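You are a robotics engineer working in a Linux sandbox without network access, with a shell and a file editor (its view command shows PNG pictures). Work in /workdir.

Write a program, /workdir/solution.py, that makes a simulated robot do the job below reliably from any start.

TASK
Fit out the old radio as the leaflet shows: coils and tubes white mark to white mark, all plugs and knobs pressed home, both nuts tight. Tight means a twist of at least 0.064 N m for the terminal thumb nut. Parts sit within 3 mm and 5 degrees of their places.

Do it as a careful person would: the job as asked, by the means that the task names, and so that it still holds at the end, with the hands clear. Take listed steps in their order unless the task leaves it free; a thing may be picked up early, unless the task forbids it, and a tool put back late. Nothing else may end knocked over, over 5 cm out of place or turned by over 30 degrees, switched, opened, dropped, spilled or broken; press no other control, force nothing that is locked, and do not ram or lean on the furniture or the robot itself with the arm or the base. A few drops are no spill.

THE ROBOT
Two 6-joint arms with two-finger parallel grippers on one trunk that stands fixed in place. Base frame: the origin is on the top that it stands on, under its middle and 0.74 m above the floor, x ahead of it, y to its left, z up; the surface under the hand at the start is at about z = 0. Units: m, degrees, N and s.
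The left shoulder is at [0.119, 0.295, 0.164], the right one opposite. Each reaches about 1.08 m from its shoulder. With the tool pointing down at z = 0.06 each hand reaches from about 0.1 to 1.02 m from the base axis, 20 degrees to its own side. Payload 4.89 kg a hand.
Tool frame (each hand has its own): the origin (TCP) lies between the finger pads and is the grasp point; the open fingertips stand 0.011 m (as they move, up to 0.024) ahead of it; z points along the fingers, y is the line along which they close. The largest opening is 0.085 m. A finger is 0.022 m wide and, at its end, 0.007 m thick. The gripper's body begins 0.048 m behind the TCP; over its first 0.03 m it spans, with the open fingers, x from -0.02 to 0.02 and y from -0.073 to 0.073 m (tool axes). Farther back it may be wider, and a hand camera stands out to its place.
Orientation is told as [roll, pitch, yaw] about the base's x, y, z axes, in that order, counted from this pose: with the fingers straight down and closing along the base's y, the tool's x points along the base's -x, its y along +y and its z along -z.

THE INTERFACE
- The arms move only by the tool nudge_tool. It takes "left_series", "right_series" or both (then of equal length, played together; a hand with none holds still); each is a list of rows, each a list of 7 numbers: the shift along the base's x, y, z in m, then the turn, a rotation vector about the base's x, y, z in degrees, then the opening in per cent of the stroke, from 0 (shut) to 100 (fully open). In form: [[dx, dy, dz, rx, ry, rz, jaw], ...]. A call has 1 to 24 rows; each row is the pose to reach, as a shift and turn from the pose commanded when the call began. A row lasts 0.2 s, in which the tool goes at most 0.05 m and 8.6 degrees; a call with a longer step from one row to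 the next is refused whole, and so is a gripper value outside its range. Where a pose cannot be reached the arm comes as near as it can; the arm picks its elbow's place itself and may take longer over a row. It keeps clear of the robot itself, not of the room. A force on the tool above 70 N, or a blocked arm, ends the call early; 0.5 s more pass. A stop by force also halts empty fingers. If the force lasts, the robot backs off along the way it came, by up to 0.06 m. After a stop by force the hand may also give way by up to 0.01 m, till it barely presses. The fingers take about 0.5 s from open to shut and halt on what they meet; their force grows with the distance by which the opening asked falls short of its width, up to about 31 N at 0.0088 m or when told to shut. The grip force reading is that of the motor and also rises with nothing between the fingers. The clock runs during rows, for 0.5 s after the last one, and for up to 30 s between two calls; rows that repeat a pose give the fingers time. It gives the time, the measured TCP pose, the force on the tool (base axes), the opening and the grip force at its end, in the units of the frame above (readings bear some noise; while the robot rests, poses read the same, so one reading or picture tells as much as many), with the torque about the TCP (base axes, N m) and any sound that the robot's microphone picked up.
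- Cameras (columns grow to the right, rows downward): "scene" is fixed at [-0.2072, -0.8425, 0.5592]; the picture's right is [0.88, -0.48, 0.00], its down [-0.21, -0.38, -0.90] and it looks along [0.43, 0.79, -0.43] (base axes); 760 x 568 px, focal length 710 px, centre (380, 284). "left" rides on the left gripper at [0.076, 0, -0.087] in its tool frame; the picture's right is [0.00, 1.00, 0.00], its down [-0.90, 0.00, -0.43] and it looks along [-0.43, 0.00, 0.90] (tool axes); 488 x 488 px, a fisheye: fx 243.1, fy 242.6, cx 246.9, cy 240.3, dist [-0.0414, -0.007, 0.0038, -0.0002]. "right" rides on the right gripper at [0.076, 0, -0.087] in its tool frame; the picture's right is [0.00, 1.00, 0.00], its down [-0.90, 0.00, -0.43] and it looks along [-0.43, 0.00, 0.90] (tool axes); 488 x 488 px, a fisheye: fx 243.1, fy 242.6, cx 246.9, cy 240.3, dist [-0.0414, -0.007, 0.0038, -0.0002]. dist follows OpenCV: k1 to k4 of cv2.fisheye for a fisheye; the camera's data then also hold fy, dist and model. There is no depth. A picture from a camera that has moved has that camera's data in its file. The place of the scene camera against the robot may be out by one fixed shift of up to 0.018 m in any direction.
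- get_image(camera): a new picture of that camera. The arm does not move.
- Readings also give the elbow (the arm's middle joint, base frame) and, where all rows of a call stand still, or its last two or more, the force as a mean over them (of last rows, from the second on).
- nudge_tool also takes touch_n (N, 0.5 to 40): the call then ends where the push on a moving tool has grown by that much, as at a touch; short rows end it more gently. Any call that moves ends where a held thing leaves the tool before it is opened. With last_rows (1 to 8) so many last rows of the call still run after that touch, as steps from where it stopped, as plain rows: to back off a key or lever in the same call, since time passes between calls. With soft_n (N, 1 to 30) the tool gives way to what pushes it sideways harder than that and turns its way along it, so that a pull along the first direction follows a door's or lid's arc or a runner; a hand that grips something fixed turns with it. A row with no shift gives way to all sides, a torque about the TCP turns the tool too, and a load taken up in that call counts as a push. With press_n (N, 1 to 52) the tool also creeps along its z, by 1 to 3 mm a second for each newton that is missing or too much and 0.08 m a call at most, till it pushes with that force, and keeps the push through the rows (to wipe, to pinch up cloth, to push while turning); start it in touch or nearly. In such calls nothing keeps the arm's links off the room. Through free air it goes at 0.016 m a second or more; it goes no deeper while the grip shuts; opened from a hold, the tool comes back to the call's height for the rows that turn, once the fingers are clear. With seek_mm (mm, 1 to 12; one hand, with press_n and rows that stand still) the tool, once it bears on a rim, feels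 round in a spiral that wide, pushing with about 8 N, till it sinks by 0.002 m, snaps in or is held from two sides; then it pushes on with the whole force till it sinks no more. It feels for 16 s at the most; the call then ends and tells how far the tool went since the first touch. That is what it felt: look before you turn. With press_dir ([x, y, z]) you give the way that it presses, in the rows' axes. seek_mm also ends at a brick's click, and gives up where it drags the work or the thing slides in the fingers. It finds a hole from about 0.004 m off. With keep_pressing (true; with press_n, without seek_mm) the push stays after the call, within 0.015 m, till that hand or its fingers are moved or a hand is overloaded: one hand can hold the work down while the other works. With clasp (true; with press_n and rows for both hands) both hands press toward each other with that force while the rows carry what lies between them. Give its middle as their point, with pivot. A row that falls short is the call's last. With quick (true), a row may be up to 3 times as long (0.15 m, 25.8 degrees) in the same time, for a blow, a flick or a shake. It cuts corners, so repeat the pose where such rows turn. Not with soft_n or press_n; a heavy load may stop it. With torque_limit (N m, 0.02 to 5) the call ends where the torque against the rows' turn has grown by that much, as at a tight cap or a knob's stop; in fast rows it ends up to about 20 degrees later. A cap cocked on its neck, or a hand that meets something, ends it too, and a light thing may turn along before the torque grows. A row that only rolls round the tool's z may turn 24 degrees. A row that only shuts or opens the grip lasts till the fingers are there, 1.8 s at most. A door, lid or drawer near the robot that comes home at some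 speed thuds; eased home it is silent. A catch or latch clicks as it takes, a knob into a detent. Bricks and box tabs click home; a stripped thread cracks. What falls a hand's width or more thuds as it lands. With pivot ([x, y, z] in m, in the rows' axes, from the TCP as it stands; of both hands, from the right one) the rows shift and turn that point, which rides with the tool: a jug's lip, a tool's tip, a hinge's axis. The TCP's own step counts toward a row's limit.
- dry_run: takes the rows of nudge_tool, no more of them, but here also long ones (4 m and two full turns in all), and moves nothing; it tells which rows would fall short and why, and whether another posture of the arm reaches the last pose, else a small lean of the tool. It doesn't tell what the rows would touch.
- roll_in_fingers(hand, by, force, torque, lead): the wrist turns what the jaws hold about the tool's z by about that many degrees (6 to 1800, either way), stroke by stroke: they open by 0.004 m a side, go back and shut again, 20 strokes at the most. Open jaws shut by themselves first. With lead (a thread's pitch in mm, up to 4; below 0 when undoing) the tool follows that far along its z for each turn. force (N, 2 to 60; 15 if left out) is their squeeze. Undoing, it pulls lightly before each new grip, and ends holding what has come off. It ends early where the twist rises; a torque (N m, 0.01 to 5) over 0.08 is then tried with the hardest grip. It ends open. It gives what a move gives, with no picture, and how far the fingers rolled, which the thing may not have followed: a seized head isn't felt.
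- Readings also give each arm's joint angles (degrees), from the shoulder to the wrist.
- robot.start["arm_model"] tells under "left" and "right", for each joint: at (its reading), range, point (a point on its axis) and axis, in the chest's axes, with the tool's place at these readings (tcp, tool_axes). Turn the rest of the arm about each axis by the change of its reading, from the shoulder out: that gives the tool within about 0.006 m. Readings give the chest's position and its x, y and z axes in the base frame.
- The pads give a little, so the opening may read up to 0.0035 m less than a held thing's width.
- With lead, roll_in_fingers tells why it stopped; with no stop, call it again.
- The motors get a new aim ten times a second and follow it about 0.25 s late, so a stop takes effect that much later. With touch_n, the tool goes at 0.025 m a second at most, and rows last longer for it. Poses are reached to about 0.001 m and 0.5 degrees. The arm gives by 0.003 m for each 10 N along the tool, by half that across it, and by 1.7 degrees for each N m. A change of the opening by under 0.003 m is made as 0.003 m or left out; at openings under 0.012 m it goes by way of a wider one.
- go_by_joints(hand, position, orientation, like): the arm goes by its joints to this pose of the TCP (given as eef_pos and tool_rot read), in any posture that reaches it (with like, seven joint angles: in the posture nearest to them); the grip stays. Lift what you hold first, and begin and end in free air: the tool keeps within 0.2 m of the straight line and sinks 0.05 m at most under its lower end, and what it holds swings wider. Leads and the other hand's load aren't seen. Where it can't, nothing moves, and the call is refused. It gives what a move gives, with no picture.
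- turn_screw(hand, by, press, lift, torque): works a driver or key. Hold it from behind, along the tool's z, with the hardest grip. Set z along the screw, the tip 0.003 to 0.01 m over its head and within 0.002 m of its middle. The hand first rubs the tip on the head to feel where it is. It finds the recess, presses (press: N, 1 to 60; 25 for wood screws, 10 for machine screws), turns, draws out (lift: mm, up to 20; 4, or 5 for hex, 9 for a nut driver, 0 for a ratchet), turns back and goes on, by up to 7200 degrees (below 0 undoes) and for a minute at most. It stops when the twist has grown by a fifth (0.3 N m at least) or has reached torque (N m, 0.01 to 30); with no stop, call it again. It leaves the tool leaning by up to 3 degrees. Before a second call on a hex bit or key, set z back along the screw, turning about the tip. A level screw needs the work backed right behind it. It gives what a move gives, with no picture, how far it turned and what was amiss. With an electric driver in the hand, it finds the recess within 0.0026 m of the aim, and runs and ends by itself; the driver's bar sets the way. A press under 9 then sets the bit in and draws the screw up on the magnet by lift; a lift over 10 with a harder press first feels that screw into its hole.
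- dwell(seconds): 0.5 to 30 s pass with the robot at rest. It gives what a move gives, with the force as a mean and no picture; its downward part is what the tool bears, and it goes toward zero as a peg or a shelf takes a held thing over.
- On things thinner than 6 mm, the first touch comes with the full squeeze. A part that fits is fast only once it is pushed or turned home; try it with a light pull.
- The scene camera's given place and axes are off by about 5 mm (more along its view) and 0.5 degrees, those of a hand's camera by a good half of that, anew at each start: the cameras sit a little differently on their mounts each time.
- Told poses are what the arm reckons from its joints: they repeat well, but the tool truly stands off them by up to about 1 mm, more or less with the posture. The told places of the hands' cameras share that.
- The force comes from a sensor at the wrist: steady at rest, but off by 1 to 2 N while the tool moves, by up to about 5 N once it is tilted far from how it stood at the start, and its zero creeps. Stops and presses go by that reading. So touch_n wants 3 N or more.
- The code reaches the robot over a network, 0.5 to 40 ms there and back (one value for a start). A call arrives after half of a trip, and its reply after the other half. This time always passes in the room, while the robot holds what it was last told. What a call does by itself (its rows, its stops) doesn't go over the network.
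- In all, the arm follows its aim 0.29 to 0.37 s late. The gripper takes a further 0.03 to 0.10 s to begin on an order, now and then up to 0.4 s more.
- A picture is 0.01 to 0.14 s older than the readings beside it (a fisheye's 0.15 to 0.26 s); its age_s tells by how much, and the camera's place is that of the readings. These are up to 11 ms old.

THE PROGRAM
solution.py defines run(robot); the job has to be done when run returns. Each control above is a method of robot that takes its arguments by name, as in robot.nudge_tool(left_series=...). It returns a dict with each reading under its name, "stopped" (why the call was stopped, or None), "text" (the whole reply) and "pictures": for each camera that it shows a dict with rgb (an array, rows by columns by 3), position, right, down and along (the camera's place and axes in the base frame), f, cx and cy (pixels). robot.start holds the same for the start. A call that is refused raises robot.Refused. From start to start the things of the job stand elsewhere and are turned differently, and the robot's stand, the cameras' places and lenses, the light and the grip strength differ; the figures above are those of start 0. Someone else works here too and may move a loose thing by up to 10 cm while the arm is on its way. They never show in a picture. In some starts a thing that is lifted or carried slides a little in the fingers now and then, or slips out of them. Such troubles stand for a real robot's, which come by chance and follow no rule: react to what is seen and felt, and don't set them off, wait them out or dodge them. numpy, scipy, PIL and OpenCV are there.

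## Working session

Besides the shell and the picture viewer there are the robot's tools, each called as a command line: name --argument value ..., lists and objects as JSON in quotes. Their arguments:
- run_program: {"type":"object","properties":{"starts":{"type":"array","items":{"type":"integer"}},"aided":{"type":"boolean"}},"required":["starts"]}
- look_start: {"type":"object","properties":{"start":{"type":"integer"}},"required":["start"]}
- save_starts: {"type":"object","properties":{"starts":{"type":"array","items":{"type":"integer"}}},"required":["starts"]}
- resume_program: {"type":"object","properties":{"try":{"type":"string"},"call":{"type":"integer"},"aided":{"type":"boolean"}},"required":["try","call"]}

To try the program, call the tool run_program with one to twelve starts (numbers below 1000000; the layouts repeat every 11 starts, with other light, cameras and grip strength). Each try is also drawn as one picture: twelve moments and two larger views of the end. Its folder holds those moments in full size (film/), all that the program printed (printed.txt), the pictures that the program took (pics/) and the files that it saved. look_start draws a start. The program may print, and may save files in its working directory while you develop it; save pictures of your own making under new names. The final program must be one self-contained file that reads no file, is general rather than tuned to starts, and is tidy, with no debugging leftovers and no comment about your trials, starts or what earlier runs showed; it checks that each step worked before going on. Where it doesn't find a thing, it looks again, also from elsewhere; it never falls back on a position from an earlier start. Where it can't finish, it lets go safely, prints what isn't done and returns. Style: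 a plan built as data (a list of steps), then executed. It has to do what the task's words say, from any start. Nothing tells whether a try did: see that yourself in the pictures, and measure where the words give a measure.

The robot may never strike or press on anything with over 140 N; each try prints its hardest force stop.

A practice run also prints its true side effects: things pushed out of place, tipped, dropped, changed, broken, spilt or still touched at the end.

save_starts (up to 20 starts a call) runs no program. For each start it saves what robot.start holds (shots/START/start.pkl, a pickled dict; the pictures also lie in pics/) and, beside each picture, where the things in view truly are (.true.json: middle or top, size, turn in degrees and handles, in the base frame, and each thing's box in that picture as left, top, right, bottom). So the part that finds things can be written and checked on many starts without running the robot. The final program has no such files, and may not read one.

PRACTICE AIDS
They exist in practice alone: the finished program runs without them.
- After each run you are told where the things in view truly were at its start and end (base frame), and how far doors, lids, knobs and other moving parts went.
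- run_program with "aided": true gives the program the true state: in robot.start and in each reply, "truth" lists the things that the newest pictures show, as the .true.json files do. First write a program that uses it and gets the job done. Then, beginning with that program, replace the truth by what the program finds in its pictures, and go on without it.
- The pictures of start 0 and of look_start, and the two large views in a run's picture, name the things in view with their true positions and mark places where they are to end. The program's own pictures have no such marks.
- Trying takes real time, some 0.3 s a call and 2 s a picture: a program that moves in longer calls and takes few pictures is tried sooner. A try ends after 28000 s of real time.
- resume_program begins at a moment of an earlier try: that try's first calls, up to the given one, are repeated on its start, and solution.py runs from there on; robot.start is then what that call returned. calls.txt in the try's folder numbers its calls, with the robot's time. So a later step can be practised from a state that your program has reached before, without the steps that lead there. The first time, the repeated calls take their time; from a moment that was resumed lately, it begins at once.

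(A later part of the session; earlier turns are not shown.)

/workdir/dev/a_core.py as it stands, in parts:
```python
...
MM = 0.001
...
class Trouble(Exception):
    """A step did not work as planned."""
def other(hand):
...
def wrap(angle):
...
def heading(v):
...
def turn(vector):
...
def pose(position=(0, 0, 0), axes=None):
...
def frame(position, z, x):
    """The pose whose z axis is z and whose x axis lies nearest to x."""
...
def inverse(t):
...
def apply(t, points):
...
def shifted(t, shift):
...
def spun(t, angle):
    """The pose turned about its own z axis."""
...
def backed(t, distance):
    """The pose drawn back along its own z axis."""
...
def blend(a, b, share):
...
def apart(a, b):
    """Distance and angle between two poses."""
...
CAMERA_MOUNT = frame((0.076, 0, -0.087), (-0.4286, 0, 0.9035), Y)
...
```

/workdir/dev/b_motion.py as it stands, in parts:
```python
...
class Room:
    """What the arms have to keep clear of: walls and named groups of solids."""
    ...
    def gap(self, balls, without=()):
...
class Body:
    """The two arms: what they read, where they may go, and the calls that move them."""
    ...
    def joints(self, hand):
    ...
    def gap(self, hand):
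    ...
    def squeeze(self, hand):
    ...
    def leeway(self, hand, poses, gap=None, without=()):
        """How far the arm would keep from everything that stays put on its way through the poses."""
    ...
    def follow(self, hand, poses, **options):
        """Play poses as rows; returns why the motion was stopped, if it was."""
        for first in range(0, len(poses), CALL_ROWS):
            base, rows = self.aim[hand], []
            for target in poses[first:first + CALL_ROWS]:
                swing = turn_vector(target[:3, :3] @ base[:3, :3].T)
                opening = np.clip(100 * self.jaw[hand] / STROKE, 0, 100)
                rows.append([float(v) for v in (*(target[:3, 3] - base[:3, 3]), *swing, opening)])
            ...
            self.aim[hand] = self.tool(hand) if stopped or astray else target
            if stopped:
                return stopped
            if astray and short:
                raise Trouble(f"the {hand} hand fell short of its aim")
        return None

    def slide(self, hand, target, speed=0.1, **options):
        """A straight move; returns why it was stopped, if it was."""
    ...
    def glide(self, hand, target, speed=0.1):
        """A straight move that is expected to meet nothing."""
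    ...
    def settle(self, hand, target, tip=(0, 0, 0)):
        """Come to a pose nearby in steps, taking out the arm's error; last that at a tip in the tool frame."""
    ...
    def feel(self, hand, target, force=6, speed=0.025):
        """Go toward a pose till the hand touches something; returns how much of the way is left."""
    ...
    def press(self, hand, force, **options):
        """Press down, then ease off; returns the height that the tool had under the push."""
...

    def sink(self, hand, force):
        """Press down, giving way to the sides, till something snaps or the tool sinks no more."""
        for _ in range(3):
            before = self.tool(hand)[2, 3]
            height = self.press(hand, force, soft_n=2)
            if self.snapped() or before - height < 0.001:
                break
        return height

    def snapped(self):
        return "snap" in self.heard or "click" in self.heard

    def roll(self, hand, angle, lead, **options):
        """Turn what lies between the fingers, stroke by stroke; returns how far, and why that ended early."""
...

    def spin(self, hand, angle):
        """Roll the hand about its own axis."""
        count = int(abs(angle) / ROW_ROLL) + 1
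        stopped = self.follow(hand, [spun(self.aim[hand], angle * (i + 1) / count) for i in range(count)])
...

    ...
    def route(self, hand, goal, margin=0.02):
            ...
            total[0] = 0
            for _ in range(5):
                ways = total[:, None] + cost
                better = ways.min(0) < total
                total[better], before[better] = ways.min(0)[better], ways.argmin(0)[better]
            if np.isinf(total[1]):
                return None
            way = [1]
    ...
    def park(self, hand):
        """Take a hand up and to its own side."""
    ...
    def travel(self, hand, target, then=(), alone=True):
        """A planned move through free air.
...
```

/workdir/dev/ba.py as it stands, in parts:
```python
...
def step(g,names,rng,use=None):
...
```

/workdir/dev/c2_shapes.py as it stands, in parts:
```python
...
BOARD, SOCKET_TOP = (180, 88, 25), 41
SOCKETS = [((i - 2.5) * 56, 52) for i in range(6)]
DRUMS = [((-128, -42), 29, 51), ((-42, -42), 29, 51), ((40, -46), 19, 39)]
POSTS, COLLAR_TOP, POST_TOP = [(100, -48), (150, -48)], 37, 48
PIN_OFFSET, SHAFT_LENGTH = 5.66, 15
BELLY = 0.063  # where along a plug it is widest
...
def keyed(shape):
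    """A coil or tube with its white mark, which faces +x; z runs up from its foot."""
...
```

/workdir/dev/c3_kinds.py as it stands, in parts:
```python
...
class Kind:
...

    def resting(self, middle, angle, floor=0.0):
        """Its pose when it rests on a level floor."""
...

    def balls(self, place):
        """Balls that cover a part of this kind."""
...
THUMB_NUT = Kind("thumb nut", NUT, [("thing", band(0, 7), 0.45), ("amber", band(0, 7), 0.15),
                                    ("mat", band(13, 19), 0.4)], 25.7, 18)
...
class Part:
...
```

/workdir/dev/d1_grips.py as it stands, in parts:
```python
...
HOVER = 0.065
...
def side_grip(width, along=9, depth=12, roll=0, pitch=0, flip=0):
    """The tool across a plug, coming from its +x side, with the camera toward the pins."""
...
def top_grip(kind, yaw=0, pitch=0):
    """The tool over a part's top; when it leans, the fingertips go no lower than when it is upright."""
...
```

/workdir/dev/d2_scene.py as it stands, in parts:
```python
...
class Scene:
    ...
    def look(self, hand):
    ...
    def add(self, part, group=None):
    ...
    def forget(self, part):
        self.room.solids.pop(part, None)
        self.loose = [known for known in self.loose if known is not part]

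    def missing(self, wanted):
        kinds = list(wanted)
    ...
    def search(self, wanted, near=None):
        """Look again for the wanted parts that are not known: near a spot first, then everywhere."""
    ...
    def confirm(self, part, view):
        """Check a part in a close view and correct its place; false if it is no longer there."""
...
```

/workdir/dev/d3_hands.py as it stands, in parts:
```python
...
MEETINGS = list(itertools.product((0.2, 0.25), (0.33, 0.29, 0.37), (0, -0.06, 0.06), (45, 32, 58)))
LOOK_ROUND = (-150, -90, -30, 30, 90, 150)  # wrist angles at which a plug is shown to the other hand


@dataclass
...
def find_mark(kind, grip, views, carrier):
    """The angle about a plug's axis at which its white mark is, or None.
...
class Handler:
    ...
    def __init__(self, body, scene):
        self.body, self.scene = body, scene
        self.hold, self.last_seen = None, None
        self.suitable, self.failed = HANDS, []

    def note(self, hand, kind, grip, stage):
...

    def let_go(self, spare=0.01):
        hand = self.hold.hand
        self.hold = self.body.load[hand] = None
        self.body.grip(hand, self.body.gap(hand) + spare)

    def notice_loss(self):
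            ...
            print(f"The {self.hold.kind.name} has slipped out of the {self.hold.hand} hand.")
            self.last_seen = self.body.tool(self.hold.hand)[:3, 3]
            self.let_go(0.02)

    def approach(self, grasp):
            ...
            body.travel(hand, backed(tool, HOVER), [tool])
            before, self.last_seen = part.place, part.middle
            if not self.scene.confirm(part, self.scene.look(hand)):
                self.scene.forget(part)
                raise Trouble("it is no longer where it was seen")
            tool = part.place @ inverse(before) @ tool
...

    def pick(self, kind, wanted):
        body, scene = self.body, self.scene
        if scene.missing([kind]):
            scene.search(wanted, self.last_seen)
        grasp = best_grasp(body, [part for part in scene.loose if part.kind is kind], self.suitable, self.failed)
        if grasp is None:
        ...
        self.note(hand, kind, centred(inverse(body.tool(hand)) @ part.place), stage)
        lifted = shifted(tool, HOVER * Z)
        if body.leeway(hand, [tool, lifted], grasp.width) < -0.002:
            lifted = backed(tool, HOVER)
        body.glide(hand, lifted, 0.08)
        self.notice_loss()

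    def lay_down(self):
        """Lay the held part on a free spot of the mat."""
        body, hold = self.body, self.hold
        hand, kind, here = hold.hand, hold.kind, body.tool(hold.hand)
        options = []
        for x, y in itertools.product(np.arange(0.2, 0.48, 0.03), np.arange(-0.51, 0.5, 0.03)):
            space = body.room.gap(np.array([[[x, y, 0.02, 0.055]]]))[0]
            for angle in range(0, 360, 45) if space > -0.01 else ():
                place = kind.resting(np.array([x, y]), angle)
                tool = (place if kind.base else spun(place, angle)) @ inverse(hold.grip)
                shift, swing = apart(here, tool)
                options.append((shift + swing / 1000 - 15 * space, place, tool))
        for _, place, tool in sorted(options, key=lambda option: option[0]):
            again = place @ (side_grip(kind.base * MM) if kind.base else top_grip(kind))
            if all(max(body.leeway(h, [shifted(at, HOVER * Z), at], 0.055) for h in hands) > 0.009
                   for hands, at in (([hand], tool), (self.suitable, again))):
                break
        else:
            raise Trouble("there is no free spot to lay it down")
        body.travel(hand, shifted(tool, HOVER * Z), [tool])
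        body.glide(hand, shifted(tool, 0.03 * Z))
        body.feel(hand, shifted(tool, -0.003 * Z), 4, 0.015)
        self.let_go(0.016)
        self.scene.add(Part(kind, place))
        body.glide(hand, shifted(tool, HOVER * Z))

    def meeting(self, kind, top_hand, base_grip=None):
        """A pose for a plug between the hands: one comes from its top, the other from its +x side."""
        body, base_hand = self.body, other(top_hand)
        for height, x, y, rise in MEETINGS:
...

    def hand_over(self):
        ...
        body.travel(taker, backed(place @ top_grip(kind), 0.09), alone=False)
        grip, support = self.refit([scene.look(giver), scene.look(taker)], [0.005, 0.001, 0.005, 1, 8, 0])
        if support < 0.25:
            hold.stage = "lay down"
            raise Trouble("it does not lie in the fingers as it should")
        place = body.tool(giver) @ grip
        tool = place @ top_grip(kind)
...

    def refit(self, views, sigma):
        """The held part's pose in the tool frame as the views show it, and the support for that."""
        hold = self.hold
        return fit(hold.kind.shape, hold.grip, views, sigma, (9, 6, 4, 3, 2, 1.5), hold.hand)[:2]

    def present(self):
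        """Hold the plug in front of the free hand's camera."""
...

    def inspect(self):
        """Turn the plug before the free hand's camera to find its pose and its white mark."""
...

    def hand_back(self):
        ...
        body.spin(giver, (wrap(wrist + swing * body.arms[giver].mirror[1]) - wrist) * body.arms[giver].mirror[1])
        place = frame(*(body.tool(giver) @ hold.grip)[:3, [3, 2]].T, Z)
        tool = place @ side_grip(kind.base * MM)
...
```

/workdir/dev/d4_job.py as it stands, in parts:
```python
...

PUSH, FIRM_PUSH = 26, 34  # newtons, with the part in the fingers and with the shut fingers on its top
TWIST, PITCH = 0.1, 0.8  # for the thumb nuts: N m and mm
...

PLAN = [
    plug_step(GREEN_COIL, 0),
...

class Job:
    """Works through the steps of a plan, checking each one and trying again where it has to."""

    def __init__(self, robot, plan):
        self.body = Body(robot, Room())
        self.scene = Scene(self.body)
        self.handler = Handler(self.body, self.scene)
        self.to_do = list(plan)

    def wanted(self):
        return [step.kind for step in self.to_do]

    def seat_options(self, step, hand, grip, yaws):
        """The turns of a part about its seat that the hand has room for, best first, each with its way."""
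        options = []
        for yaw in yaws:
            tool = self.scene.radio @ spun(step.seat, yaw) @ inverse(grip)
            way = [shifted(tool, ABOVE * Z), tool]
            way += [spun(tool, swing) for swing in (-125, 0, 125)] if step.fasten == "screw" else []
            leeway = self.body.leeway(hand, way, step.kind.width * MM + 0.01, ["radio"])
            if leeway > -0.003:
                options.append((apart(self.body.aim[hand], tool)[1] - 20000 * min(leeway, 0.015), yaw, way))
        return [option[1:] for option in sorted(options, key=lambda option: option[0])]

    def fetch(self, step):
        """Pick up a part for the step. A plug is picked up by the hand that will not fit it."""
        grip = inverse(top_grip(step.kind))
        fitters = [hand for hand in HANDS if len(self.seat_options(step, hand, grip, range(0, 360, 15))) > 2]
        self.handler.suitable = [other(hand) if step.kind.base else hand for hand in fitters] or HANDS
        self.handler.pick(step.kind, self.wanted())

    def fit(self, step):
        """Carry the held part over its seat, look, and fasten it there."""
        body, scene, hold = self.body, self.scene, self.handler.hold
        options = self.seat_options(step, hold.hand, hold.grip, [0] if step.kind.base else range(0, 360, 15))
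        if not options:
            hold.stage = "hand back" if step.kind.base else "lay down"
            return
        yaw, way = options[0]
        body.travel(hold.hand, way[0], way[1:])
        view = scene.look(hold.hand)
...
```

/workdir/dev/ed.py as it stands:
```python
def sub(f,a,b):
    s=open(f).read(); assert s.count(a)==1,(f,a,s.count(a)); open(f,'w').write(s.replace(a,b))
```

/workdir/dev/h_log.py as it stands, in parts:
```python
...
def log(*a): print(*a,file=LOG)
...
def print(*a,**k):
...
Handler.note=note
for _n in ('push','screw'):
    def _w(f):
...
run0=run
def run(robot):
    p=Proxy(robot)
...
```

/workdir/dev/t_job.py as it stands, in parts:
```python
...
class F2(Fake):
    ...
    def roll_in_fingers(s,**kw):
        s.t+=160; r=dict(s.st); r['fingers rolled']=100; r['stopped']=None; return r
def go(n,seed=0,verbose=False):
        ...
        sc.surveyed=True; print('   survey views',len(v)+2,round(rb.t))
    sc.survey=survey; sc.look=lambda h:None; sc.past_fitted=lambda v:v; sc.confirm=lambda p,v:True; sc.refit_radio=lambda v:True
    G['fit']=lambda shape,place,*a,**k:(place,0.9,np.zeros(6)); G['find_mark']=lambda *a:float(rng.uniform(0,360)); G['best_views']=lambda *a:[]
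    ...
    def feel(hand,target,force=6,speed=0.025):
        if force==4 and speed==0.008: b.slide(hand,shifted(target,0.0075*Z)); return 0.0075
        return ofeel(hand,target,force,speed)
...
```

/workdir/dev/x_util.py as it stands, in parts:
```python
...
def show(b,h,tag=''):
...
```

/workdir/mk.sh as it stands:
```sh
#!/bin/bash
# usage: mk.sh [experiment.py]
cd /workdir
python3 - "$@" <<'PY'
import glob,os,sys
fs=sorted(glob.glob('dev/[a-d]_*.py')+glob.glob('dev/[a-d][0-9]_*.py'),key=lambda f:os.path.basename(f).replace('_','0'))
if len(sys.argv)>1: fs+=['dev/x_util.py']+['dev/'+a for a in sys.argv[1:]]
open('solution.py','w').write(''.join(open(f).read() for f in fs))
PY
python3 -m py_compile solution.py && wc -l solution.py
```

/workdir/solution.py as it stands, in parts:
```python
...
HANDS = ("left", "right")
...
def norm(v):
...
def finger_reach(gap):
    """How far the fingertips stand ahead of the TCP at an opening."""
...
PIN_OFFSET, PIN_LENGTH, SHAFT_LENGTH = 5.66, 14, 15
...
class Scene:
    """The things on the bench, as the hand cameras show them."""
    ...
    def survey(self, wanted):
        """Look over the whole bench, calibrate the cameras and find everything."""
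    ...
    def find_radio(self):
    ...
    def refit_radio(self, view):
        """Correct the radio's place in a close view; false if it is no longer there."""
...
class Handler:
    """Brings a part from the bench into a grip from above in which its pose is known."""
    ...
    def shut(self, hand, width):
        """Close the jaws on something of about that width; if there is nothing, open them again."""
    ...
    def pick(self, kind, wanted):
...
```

```bash
cd /workdir/dev; cp d3_hands.py old_d3.txt; cp d4_job.py old_d4.txt; cat > /tmp/e1.py <<'E'
from ed import sub
# ---- b_motion
sub('b_motion.py','''    def sink(self, hand, force):
        """Press down, giving way to the sides, till something snaps or the tool sinks no more."""
        for _ in range(3):
            before = self.tool(hand)[2, 3]
            height = self.press(hand, force, soft_n=2)
            if self.snapped() or before - height < 0.001:
                break
        return height

    def snapped(self):
        return "snap" in self.heard or "click" in self.heard
''','''    def sink(self, hand, force, floor):
        """Press down, giving way to the sides, till something snaps or the tool sinks no more.

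        Returns how far above the floor the tool stays.
        """
        for _ in range(3):
            before = self.tool(hand)[2, 3]
            height = self.press(hand, force, soft_n=2)
            if self.snapped() or before - height < 0.001 or height < floor - 0.002:
                break
        return height - floor

    def snapped(self):
        return "snap" in self.heard or "click" in self.heard

    def held_down(self, hand):
        """Whether what the hand holds withstands a light pull."""
        start = self.aim[hand]
        held = bool(self.slide(hand, shifted(start, 0.008 * Z), 0.008, touch_n=5))
        if held:
            self.slide(hand, start)
        return held
''')
sub('b_motion.py','''    def spin(self, hand, angle):
        """Roll the hand about its own axis."""
''','''    def face(self, hand, wrist):
        """Roll the hand till its last joint stands at an angle, or as near to it as it goes."""
        arm = self.arms[hand]
        self.spin(hand, (np.clip(wrap(wrist), *arm.limits[5] * 0.98) - self.joints(hand)[5]) * arm.mirror[1])

    def wrist_after(self, hand, angle):
        return self.joints(hand)[5] + angle * self.arms[hand].mirror[1]

    def spin(self, hand, angle):
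        """Roll the hand about its own axis."""
''')
# ---- d2
sub('d2_scene.py','''        self.loose = [known for known in self.loose if known is not part]
''','''        self.loose = [known for known in self.loose if known is not part]
        self.fitted = [known for known in self.fitted if known is not part]
''')
# ---- d3
f='d3_hands.py'
sub(f,'''LOOK_ROUND = (-150, -90, -30, 30, 90, 150)  # wrist angles at which a plug is shown to the other hand
''','''LOOK_ROUND = (-150, -90, -30, 30, 90, 150)  # wrist angles at which a plug is shown to the other hand
SWINGS = (0, 12, -12, 25, -25, 40, -40, 55, -55, 70, -70, 85, -85)  # how a plug may have turned in the fingers
''')
sub(f,'''        self.hold, self.last_seen = None, None
''','''        self.hold, self.lost_at = None, None
''')
sub(f,'''    def let_go(self, spare=0.01):
        hand = self.hold.hand
        self.hold = self.body.load[hand] = None
        self.body.grip(hand, self.body.gap(hand) + spare)
''','''    def give_up(self):
        """From now on the part no longer counts as held."""
        self.body.load[self.hold.hand], self.hold = None, None

    def let_go(self, spare=0.01):
        hand = self.hold.hand
        self.give_up()
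        self.body.grip(hand, self.body.gap(hand) + spare)
''')
sub(f,'''            self.last_seen = self.body.tool(self.hold.hand)[:3, 3]
            self.let_go(0.02)
''','''            self.lost_at = self.body.tool(self.hold.hand)[:3, 3]
            self.let_go(0.02)

    def refit(self, views, sigma, grip=None):
        """The held part's pose in the tool frame as the views show it, and the support for that."""
        hold = self.hold
        start = hold.grip if grip is None else grip
        return fit(hold.kind.shape, start, views, sigma, (9, 6, 4, 3, 2, 1.5), hold.hand)[:2]

    def locate(self, views):
        """The same for a plug that is held from the side, where it can swing between the fingers."""
        grip, fits = self.hold.grip, []
        pinch = pose(apply(grip, Z * ((0.012 * Z - grip[:3, 3]) @ grip[:3, 2])))
        for angle in SWINGS:
            start = pinch @ pose(axes=turn(Y * angle)) @ inverse(pinch) @ grip
            fits.append(self.refit(views, [0.005, 0.001, 0.005, 1, 8, 0], start))
            if fits[0][1] > 0.4:
                break
        best = max(fits, key=lambda entry: entry[1])
        return best if best[1] > max(0.45, fits[0][1] + 0.12) else fits[0]

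    def check_swing(self, grip):
        """A plug that has swung far in the fingers has to be laid down and taken anew."""
        hold, load = self.hold, self.body.load
        if apart(grip, hold.grip)[1] > 30:
            hold.stage, load[hold.hand] = "lay down", np.vstack([load[hold.hand], hold.kind.balls(grip)])
            raise Trouble("it has swung round in the fingers")
''')
sub(f,'''            before, self.last_seen = part.place, part.middle
            if not self.scene.confirm(part, self.scene.look(hand)):
                self.scene.forget(part)
''','''            before = part.place
            if not self.scene.confirm(part, self.scene.look(hand)):
                self.lost_at = part.middle
                self.scene.forget(part)
''')
sub(f,'''        if scene.missing([kind]):
            scene.search(wanted, self.last_seen)
''','''        if self.lost_at is not None or scene.missing([kind]):
            scene.search(wanted, self.lost_at)
            self.lost_at = None
''')
sub(f,'''        lifted = shifted(tool, HOVER * Z)
        if body.leeway(hand, [tool, lifted], grasp.width) < -0.002:
            lifted = backed(tool, HOVER)
        body.glide(hand, lifted, 0.08)
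        self.notice_loss()
''','''        lifted = max(backed(tool, HOVER), shifted(tool, HOVER * Z),
                     key=lambda end: min(body.leeway(hand, [blend(tool, end, 0.15), end]), 0.003))
        body.glide(hand, lifted, 0.08)
        if kind.base:
            self.check_swing(self.locate([scene.look(hand)])[0])
''')
s=open(f).read()
a=s.index('    def lay_down(self):'); b=s.index('    def meeting(')
s=s[:a]+'''    def lay_down(self):
        """Lay the held part on a free spot of the mat. A plug comes in aslant, in case it hangs."""
        body, hold = self.body, self.hold
        hand, kind, here = hold.hand, hold.kind, body.tool(hold.hand)
        options = []
        for x, y in itertools.product(np.arange(0.2, 0.48, 0.03), np.arange(-0.51, 0.5, 0.03)):
            space = body.room.gap(np.array([[[x, y, 0.02, 0.055]]]))[0]
            for angle in range(0, 360, 45) if space > -0.01 else ():
                place = kind.resting(np.array([x, y]), angle)
                tool = (place if kind.base else spun(place, angle)) @ inverse(hold.grip)
                shift, swing = apart(here, tool)
                options.append((shift + swing / 1000 - 15 * space, place, tool))
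        for _, place, tool in sorted(options, key=lambda option: option[0]):
            start = shifted(tool, 0.09 * (Z + place[:3, 2]) if kind.base else HOVER * Z)
            way = [start, shifted(tool, 0.022 * Z), tool]
            again = place @ (side_grip(kind.base * MM) if kind.base else top_grip(kind))
            if (min(body.leeway(hand, way), body.leeway(hand, [tool, shifted(tool, HOVER * Z)], 0.055)) > 0.009
                    and max(body.leeway(h, [backed(again, HOVER), again], 0.055) for h in self.suitable) > 0.009):
                break
        else:
            raise Trouble("there is no free spot to lay it down")
        body.travel(hand, way[0], way[1:])
        body.glide(hand, way[1], 0.05)
        body.feel(hand, shifted(tool, -0.003 * Z), 5, 0.015)
        self.let_go(0.016)
        self.scene.add(Part(kind, place))
        body.glide(hand, shifted(tool, HOVER * Z))

'''+s[b:]
open(f,'w').write(s)
sub(f,'''        grip, support = self.refit([scene.look(giver), scene.look(taker)], [0.005, 0.001, 0.005, 1, 8, 0])
        if support < 0.25:
            hold.stage = "lay down"
            raise Trouble("it does not lie in the fingers as it should")
''','''        grip, support = self.locate([scene.look(giver), scene.look(taker)])
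        self.check_swing(grip)
        hold.stage = "lay down"
        if support < 0.25:
            raise Trouble("it does not lie in the fingers as it should")
''')
sub(f,'''    def refit(self, views, sigma):
        """The held part's pose in the tool frame as the views show it, and the support for that."""
        hold = self.hold
        return fit(hold.kind.shape, hold.grip, views, sigma, (9, 6, 4, 3, 2, 1.5), hold.hand)[:2]

''','')
s=open(f).read()
a=s.index('    def inspect(self):'); b=s.index('        place = frame(*(body.tool(giver) @ hold.grip)')
s=s[:a]+'''    def show(self, wrists):
        """The free hand's views of the plug at some angles of the wrist that holds it."""
        views = []
        for wrist in wrists:
            self.body.face(self.hold.hand, wrist)
            views.append(self.scene.look(other(self.hold.hand)))
        return views

    def inspect(self):
        """Turn the plug before the free hand's camera to find its pose and its white mark."""
        body, hold = self.body, self.hold
        hand, kind, slack = hold.hand, hold.kind, [0.0015] * 3 + [0.1] * 3
        self.present()
        views = self.show(LOOK_ROUND)
        grip = fit(kind.shape, hold.grip, views, [0.003, 0.003, 0.004, 4, 4, 0], (8, 5, 3, 2, 1.5), hand, slack)[0]
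        angle = find_mark(kind, grip, views, hand)
        if angle is None:
            raise Trouble("its white mark was not found")
        grip = spun(grip, angle)
        eye = heading((inverse(grip) @ views[-1].place(hand))[:3, 3])
        views += self.show(sorted((wrap(body.wrist_after(hand, aside - eye)) for aside in (-38, 38)), reverse=True))
        body.glide(other(hand), backed(body.aim[other(hand)], 0.05))
        grip, support, _ = fit(keyed(kind.shape), grip, views, [0.001, 0.001, 0.001, 1, 1, 5],
                               (3, 2, 1.5, 1.5), hand, slack)
        if support < 0.3:
            raise Trouble("its pose in the fingers is not clear")
        self.note(hand, kind, grip, "fit")

    def hand_back(self):
        """The free hand takes the plug by its base again, turned so that the next grip will differ."""
        body, hold = self.body, self.hold
        giver, taker, kind = hold.hand, other(hold.hand), hold.kind
        self.present()
        facing = heading(body.tool(giver)[:3, :3].T @ body.tool(taker)[:3, 2])
        body.face(giver, body.wrist_after(giver, facing + 60))
'''+s[b:]
open(f,'w').write(s)
E
python3 /tmp/e1.py 2>&1 | tail -3 || true; PYTHONPATH=. python3 /tmp/e1.py; grep -n "def " d3_hands.py
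```

```text
  File "/tmp/e1.py", line 1, in <module>
    from ed import sub
ModuleNotFoundError: No module named 'ed'
21:def centred(grip):
27:def viewpoint(kind, place):
32:def find_mark(kind, grip, views, carrier):
55:    def __init__(self, body, scene):
60:    def note(self, hand, kind, grip, stage):
64:    def shut(self, hand, width):
73:    def give_up(self):
77:    def let_go(self, spare=0.01):
82:    def notice_loss(self):
88:    def refit(self, views, sigma, grip=None):
94:    def locate(self, views):
106:    def check_swing(self, grip):
113:    def approach(self, grasp):
131:    def pick(self, kind, wanted):
154:    def lay_down(self):
182:    def meeting(self, kind, top_hand, base_grip=None):
196:    def hand_over(self):
219:    def present(self):
229:    def show(self, wrists):
237:    def inspect(self):
257:    def hand_back(self):
```

```bash
cd /workdir/dev; cat > /tmp/e2.py <<'E'
from ed import sub
sub('b_motion.py','''            if stopped:
                return stopped
            if astray and short:
''','''            if stopped and "left the tool" in stopped:
                raise Trouble(f"the {hand} hand has lost its hold")
            if stopped:
                return stopped
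            if astray and short:
''')
f='d4_job.py'
s=open(f).read()
a=s.index('PUSH, FIRM_PUSH'); b=s.index('PLAN = [')
s=s[:a]+'''SEEK, PUSH, FIRM_PUSHES = 9, (23, 28), (34, 45)  # newtons: feeling for the seat, in the fingers, on the top
TWIST, PITCH = 0.11, 0.8  # for the thumb nuts: N m and mm
RUN_DOWN = 1500, 4300  # the least and the most degrees by which a nut turns till it is tight
ABOVE = 0.055
ATTEMPTS = 10


@dataclass(eq=False)
class Step:
    """A part of this kind is to go to `seat` in the radio's frame: `start` sets it on, `finish` makes it fast."""
    name: str
    kind: Kind
    seat: np.ndarray
    start: str
    finish: str


@dataclass
class Seated:
    """A part that stands in its seat, the hand that put it there, and how far it has been turned."""
    part: Part
    hand: str
    tool: np.ndarray
    turned: float = 0.0


def plug_step(kind, socket):
    seat = pose(np.array((*SOCKETS[socket], SOCKET_TOP)) * MM, turn(Z * -90))
    return Step(f"{kind.name} in socket {socket + 1}", kind, seat, "push", "press_home")


def knob_step(kind, shaft):
    at, _, top = DRUMS[shaft]
    return Step(f"{kind.name} on shaft {shaft + 1}", kind, pose(np.array((*at, top + 2.5)) * MM), "push", "press_home")


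def nut_step(post):
    seat = pose(np.array((*POSTS[post], COLLAR_TOP)) * MM)
    return Step(f"thumb nut on terminal {post + 1}", THUMB_NUT, seat, "set_on", "tighten")


'''+s[b:]
a=s.index('class Job:'); b=s.index('def run(robot):')
s=s[:a]+'''class Job:
    """Works through the steps of a plan, checking each one and trying again where it has to."""

    def __init__(self, robot, plan):
        self.body = Body(robot, Room())
        self.scene = Scene(self.body)
        self.handler = Handler(self.body, self.scene)
        self.to_do, self.seated, self.doubts = list(plan), None, 0

    def wanted(self):
        return [step.kind for step in self.to_do]

    def seat_options(self, step, hand, grip, yaws):
        """The turns of a part about its seat that the hand has room for, best first, each with its way."""
        options = []
        for yaw in yaws:
            tool = self.scene.radio @ spun(step.seat, yaw) @ inverse(grip)
            way = [shifted(tool, ABOVE * Z), tool]
            way += [spun(tool, swing) for swing in (-150, 0, 150)] if step.finish == "tighten" else []
            leeway = self.body.leeway(hand, way, step.kind.width * MM + 0.01, ["radio"])
            if leeway > -0.003:
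                options.append((apart(self.body.aim[hand], tool)[1] - 20000 * min(leeway, 0.015), yaw, way))
        return [option[1:] for option in sorted(options, key=lambda option: option[0])]

    def fetch(self, step):
        """Pick up a part for the step. A plug is picked up by the hand that will not fit it."""
        grip = inverse(top_grip(step.kind))
        fitters = [hand for hand in HANDS if len(self.seat_options(step, hand, grip, range(0, 360, 15))) > 1]
        self.handler.suitable = [other(hand) if step.kind.base else hand for hand in fitters] or HANDS
        self.handler.pick(step.kind, self.wanted())

    def check_grip(self, view):
        """See in the hand's own view whether the part still sits in the fingers as it did."""
        hold = self.handler.hold
        if hold.kind.base:
            grip, support = self.handler.refit([view], [0.003, 0.0003, 0.002, 4, 4, 0])
            if support > 0.35 and norm((hold.kind.tip(grip) - hold.kind.tip(hold.grip))[:2]) > 0.0025 + 0.002 * self.doubts:
                hold.stage, hold.grip, self.doubts = "inspect", grip, self.doubts + 1
                raise Trouble("it has moved in the fingers")
        else:
            grip, support = self.handler.refit([view], [0.002, 0.0002, 0.001, 0, 2, 0])
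            if support > 0.3 and apart(grip, hold.grip)[0] > 0.0012:
                hold.grip = grip

    def fit(self, step):
        """Carry the held part over its seat, look, and set it on."""
        body, scene, hold = self.body, self.scene, self.handler.hold
        hand, kind = hold.hand, hold.kind
        options = self.seat_options(step, hand, hold.grip, [0] if kind.base else range(0, 360, 15))
        if not options:
            hold.stage = "hand back" if kind.base else "lay down"
            return
        yaw, way = options[0]
        body.travel(hand, way[0], way[1:])
        view = scene.look(hand)
        if not scene.refit_radio(view):
            scene.find_radio()
            raise Trouble("the radio is not where it was seen")
        self.check_grip(view)
        tool = scene.radio @ spun(step.seat, yaw) @ inverse(hold.grip)
        hold.stage, body.heard = "inspect" if kind.base else "lay down", ""
        body.settle(hand, shifted(tool, 0.02 * Z), kind.tip(hold.grip))
        if not getattr(self, step.start)(step, hand, tool):
            body.glide(hand, shifted(body.aim[hand], 0.04 * Z), 0.04)
            raise Trouble("it does not go on its seat")

    def leave(self, step, hand, tool):
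        """From now on the held part counts as standing in its seat."""
        self.handler.give_up()
        self.seated = Seated(Part(step.kind, self.scene.radio @ step.seat), hand, tool)
        self.scene.add(self.seated.part, self.scene.fitted)

    def done(self, step):
        self.to_do.remove(step)
        self.seated = None

    def withdraw(self, hand, width):
        """Open the fingers a little and lift them off the part."""
        self.body.grip(hand, max(self.body.gap(hand), width + 0.009))
        self.body.glide(hand, shifted(self.body.aim[hand], HOVER * Z))

    def push(self, step, hand, tool):
        """Push a plug or a knob onto its seat; `tool` is where the hand is when it is home."""
        body, plug = self.body, bool(step.kind.base)
        force = float(np.clip(body.squeeze(hand), *PUSH))
        left = body.feel(hand, tool, 5, 0.01)
        for seek in (left > 0.005 and not plug, True):
            if seek:
                body.press(hand, SEEK, seek_mm=3)
            left = body.sink(hand, force, tool[2, 3])
            if body.snapped() or left < 0.007:
                break
        home = body.snapped() and left < 0.004
        if not home and (left > 0.008 or (plug and not body.held_down(hand))):
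            return False
        self.leave(step, hand, tool)
        if home:
            self.done(step)
        self.withdraw(hand, step.kind.width * MM)
        return True

    def press_home(self, step):
        """Press on the top of the seated part with the shut fingers; returns whether it went home."""
        body, hand = self.body, self.seated.hand
        top = apply(self.seated.part.place, Z * (step.kind.length + finger_reach(0)))
        tool = frame(top, -Z, self.seated.tool[:3, 0])
        body.travel(hand, shifted(tool, 0.04 * Z), [tool])
        body.grip(hand, 0)
        body.settle(hand, shifted(tool, 0.015 * Z))
        body.feel(hand, shifted(tool, -0.004 * Z), 5, 0.015)
        for force in FIRM_PUSHES:
            left = body.sink(hand, force, top[2])
            if body.snapped():
                break
        body.glide(hand, shifted(tool, 0.04 * Z))
        return -0.004 < left < (0.0035 if body.snapped() else 0.002)

    def set_on(self, step, hand, tool):
        """Set a nut on its post; `tool` is where the hand is when the nut is tight."""
        body = self.body
        left = body.feel(hand, tool, 4, 0.008)
        for way in ({"soft_n": 2}, {"seek_mm": 3}):
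            if left > 0.0065:
                left = body.press(hand, SEEK, **way) - tool[2, 3]
        if not 0.002 < left < 0.0095:
            return False
        self.leave(step, hand, tool)
        return True

    def return_to_seat(self, step):
        """Bring the open fingers round the seated part again, unless they are there."""
        body, hand, tool = self.body, self.seated.hand, shifted(self.seated.tool, 0.004 * Z)
        if apart(body.tool(hand), tool)[0] > 0.012:
            body.grip(hand, step.kind.width * MM + 0.014)
            body.travel(hand, shifted(tool, ABOVE * Z), [tool])
            body.settle(hand, shifted(tool, 0.04 * Z))
            body.feel(hand, tool)

    def tighten(self, step):
        """Turn the seated nut till the twist is there twice in a row; returns whether it has run down."""
        seated, stops = self.seated, 0
        self.return_to_seat(step)
        for _ in range(10):
            turned, stopped = self.body.roll(seated.hand, 720, PITCH, torque=TWIST)
            seated.turned += turned
            stops = stops + 1 if "rose to the torque" in stopped else 0
            if stops == 2 or seated.turned > RUN_DOWN[1]:
                break
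        tight = stops == 2 and seated.turned > RUN_DOWN[0]
        if tight:
            self.withdraw(seated.hand, step.kind.width * MM)
        return tight

    def take_back(self, step):
        """Take a part that cannot be made fast off its seat again."""
        body, handler, seated, kind = self.body, self.handler, self.seated, step.kind
        self.return_to_seat(step)
        there = handler.shut(seated.hand, kind.width * MM)
        for _ in range(5) if there and step.finish == "tighten" else ():
            if body.held_down(seated.hand):
                seated.turned -= abs(body.roll(seated.hand, -720, -PITCH)[0])
                body.grip(seated.hand, 0)
        if body.slide(seated.hand, shifted(body.aim[seated.hand], 0.04 * Z), 0.02, touch_n=30):
            self.withdraw(seated.hand, kind.width * MM)
            raise Trouble("it neither goes home nor comes off")
        self.scene.forget(seated.part)
        self.seated = None
        if there:
            handler.note(seated.hand, kind, inverse(top_grip(kind)), "inspect" if kind.base else "lay down")
        else:
            handler.lost_at = seated.part.middle
        raise Trouble("it did not go home")

    def advance(self, step):
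        """Do the next thing that the step needs."""
        handler = self.handler
        handler.notice_loss()
        if not self.scene.surveyed:
            self.scene.survey(self.wanted())
        elif self.seated:
            if getattr(self, step.finish)(step):
                self.done(step)
            else:
                self.take_back(step)
        elif handler.hold is None:
            self.fetch(step)
        elif handler.hold.stage == "fit":
            self.fit(step)
        else:
            getattr(handler, handler.hold.stage.replace(" ", "_"))()

    def carry_out(self, step):
        """Returns whether the step was done."""
        setbacks, self.doubts, self.handler.failed = 0, 0, []
        for _ in range(6 * ATTEMPTS):
            try:
                self.advance(step)
            except Trouble as trouble:
                print(f"{step.name}: {trouble}")
                setbacks += 1
            if step not in self.to_do or setbacks == ATTEMPTS:
                break
        return step not in self.to_do

    def clear_away(self):
        """Lay down what is still held and raise both hands."""
        handler = self.handler
        for _ in range(4):
            try:
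                handler.notice_loss()
                if handler.hold and handler.hold.kind.base and handler.hold.stage in ("inspect", "fit", "hand back"):
                    handler.hand_back()
                if handler.hold:
                    handler.lay_down()
                for hand in HANDS:
                    self.body.park(hand)
                return
            except Trouble as trouble:
                print(f"Clearing away: {trouble}")


'''+s[b:]
open(f,'w').write(s)
sub('c3_kinds.py','''    def resting(self, middle, angle, floor=0.0):''','''    def tip(self, place):
        """The point that meets the seat first."""
        return apply(place, -Z * PIN_LENGTH * MM * bool(self.base))

    def resting(self, middle, angle, floor=0.0):''')
sub('c2_shapes.py','PIN_OFFSET, SHAFT_LENGTH = 5.66, 15','PIN_OFFSET, PIN_LENGTH, SHAFT_LENGTH = 5.66, 13, 15')
sub('h_log.py',"for _n in ('push','screw'):","for _n in ('push','set_on'):")
E
PYTHONPATH=. python3 /tmp/e2.py; cd ..; ./mk.sh h_log.py; python3 -m pyflakes solution.py 2>&1 | head
```

```text
2079 solution.py
python3.13: No module named pyflakes
```

```bash
cd /workdir/dev; cat > /tmp/e3.py <<'E'
from ed import sub
f='d4_job.py'
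sub(f,'''        body.settle(hand, shifted(tool, 0.02 * Z), kind.tip(hold.grip))
        if not getattr(self, step.start)(step, hand, tool):
            body.glide(hand, shifted(body.aim[hand], 0.04 * Z), 0.04)
            raise Trouble("it does not go on its seat")
''','''        try:
            body.settle(hand, shifted(tool, 0.02 * Z), kind.tip(hold.grip))
            getattr(self, step.start)(step, hand, tool)
        finally:
            if self.handler.hold:
                body.glide(hand, shifted(body.aim[hand], 0.04 * Z), 0.04)
''')
sub(f,'''not body.held_down(hand))):
            return False
''','''not body.held_down(hand))):
            raise Trouble("it does not go on its seat")
''')
sub(f,'''        self.withdraw(hand, step.kind.width * MM)
        return True
''','''        self.withdraw(hand, step.kind.width * MM)
''')
sub(f,'''            return False
        self.leave(step, hand, tool)
        return True
''','''            raise Trouble("it does not go on its post")
        self.leave(step, hand, tool)
''')
sub(f,'''        for _ in range(5) if there and step.finish == "tighten" else ():
            if body.held_down(seated.hand):
                seated.turned -= abs(body.roll(seated.hand, -720, -PITCH)[0])
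                body.grip(seated.hand, 0)
''','''        for _ in range(5):
            if not (there and step.finish == "tighten" and body.held_down(seated.hand)):
                break
            seated.turned -= abs(body.roll(seated.hand, -720, -PITCH, torque=2 * TWIST)[0])
            body.grip(seated.hand, 0)
''')
f='t_job.py'
sub(f,"r['fingers rolled']=100; r['stopped']=None; return r","s.rolls=getattr(s,'rolls',0)+1; k=s.rolls%5; r['fingers rolled']=720 if 0<k<4 else 3; r['stopped']=None if 0<k<4 else 'the twist at the wrist rose to the torque asked for'; return r")
sub(f,"sc.look=lambda h:None;","sc.look=lambda h:type('V',(),{'place':lambda s,c,T={k:b.tool(k) for k in HANDS}:inverse(T[c])@T[h]@CAMERA_MOUNT})();")
sub(f,"b.slide(hand,shifted(target,0.0075*Z)); return 0.0075","b.slide(hand,shifted(target,0.005*Z)); return 0.005")
E
PYTHONPATH=. python3 /tmp/e3.py; cat > pushes.py <<'E'
import re,sys,glob,numpy as np
for d in sorted(glob.glob(f'/workdir/runs/{sys.argv[1]}_*')):
    step=''; out=[]
    for l in open(d+'/log.txt'):
        if l.startswith('====='): step=l.split()[1][:3]+l.split()[-3]
        if l.startswith('!!') and ':' in l: out.append('!')
        m=re.search(r'home tool \[(.*)\]',l)
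        if m: home=np.array(eval(m.group(1)))
        m=re.match(r'(\d+) (\S+) ([lr]) t=\S+ (\[.*?\]) (\[.*?\]) F (\[.*?\]) g (\S+) (\S+)',l)
        if not m: continue
        tag=m.group(2); sn=' snap' in l
        if re.search(r'(push|set_on)\.feel$',tag):
            p=np.array(eval(m.group(4)))-home; out.append(f'| {step} {p[2]:.1f}'+'S'*sn)
        elif re.search(r'(push|set_on)\.(sink\.)?press\.rest$',tag):
            p=np.array(eval(m.group(4)))-home; out.append(f'{"k" if "seek" in l else ">"}{p[2]:.1f}'+'S'*sn)
        elif 'held_down' in tag and 'touch_n' in l: out.append('held' if 'STOP' in l else 'free')
        elif 'press_home.sink.press.rest' in tag: out.append('TOP'+'S'*sn)
        elif tag.endswith('.roll'): out.append(re.search(r'rolled: (\S+)',l).group(1)[:-2]+'T'*('rose to' in l))
    print(d[-3:],*out)
E
(python3 t_job.py 1 0 1 2 3 4 5 > o1.txt 2>&1 &  python3 t_job.py 1 6 7 8 9 10 > o2.txt 2>&1; wait); cat o1.txt o2.txt
```

```text
   survey views 8 35
0 left 0 sim 2104 calls 307 cpu 8 gre:lt2w32 red:lt2w32 det:rt15w30 amp:lt2w30 amp:lt2w30 amp:rt15w30 tun:rt0w34 tun:rt0w34 fil:rt0w24 thu:rt0w18 thu:rt0w18
   survey views 8 33
1 left 0 sim 2131 calls 325 cpu 8 gre:lt2w32 red:lt2w14 det:rt2w30 amp:lt2w30 amp:lt22w30 amp:lt18w30 tun:rt0w34 tun:r*t15w34 tun:lt0w34 fil:rt0w24 thu:rt0w18 thu:lt0w18
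   survey views 8 37
2 left 0 sim 2140 calls 325 cpu 14 gre:lt2w32 red:lt2w32 det:l*t30w23 det:lt2w30 amp:lt2w30 amp:lt2w30 amp:rt15w30 tun:rt0w34 tun:lt0w34 fil:lt0w24 thu:rt0w18 thu:lt0w18
   survey views 8 33
3 left 0 sim 2137 calls 325 cpu 15 gre:lt2w32 red:lt2w32 det:lt2w30 amp:lt2w30 amp:lt2w30 amp:rt2w30 tun:rt0w34 tun:lt0w34 fil:rt0w24 thu:rt0w18 thu:r*t28w18 thu:lt0w18
   survey views 8 33
4 left 0 sim 2161 calls 336 cpu 10 gre:lt18w32 red:lt2w32 det:lt2w30 amp:lt2w14 amp:l*t2w37 amp:lt2w30 amp:l*t30w23 amp:lt2w30 tun:rt0w34 tun:lt0w34 fil:lt0w24 thu:rt0w18 thu:rt0w18
Traceback (most recent call last):
  File "/workdir/dev/t_job.py", line 40, in <module>
    for n in map(int,sys.argv[2:]): go(n,int(sys.argv[1]))
                                    ~~^^^^^^^^^^^^^^^^^^^^
  File "/workdir/dev/t_job.py", line 13, in go
    rng=np.random.default_rng(seed); rb=F2(n); job=Job(rb,PLAN); sc=job.scene; b=job.body; H=job.handler; D=SC[n]
                                                                                                            ~~^^^
KeyError: 5
   survey views 8 33
6 left 0 sim 2127 calls 334 cpu 9 gre:rt2w32 red:lt2w32 det:rt18w30 amp:lt2w30 amp:lt2w30 amp:lt18w30 tun:rt0w34 tun:lt0w34 fil:rt0w24 thu:rt0w18 thu:rt0w18
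   survey views 8 34
7 left 0 sim 2141 calls 328 cpu 11 gre:lt2w32 red:lt18w32 det:rt2w30 amp:lt2w30 amp:lt16w30 amp:rt15w30 tun:rt0w34 tun:lt0w34 fil:rt0w24 thu:rt0w18 thu:r*t0w18 thu:lt0w18
   survey views 8 34
8 left 0 sim 2160 calls 348 cpu 9 gre:lt2w32 red:lt18w32 det:lt16w30 amp:lt2w30 amp:lt2w30 amp:lt15w30 tun:rt0w34 tun:lt0w34 fil:r*t15w24 fil:rt0w24 thu:rt0w18 thu:rt0w18
   survey views 8 33
9 left 0 sim 2164 calls 318 cpu 9 gre:lt2w32 red:lt2w32 det:lt2w30 amp:lt2w30 amp:lt18w30 amp:lt22w30 tun:rt0w34 tun:rt0w34 fil:lt0w24 thu:lt0w18 thu:rt0w18
   survey views 8 33
10 left 0 sim 2146 calls 336 cpu 10 gre:lt2w32 red:lt2w32 det:lt2w30 amp:l*t2w23 amp:lt2w30 amp:lt2w30 amp:rt15w30 tun:rt0w34 tun:r*t28w34 tun:lt0w34 fil:rt0w24 thu:rt0w18 thu:rt0w18
```

```bash
cd /workdir; ./mk.sh h_log.py; df -h /workdir | tail -1; du -sh runs
```

```text
2080 solution.py
/dev/vda        252G  2.7G   79G   4% /
1.3G	runs
```

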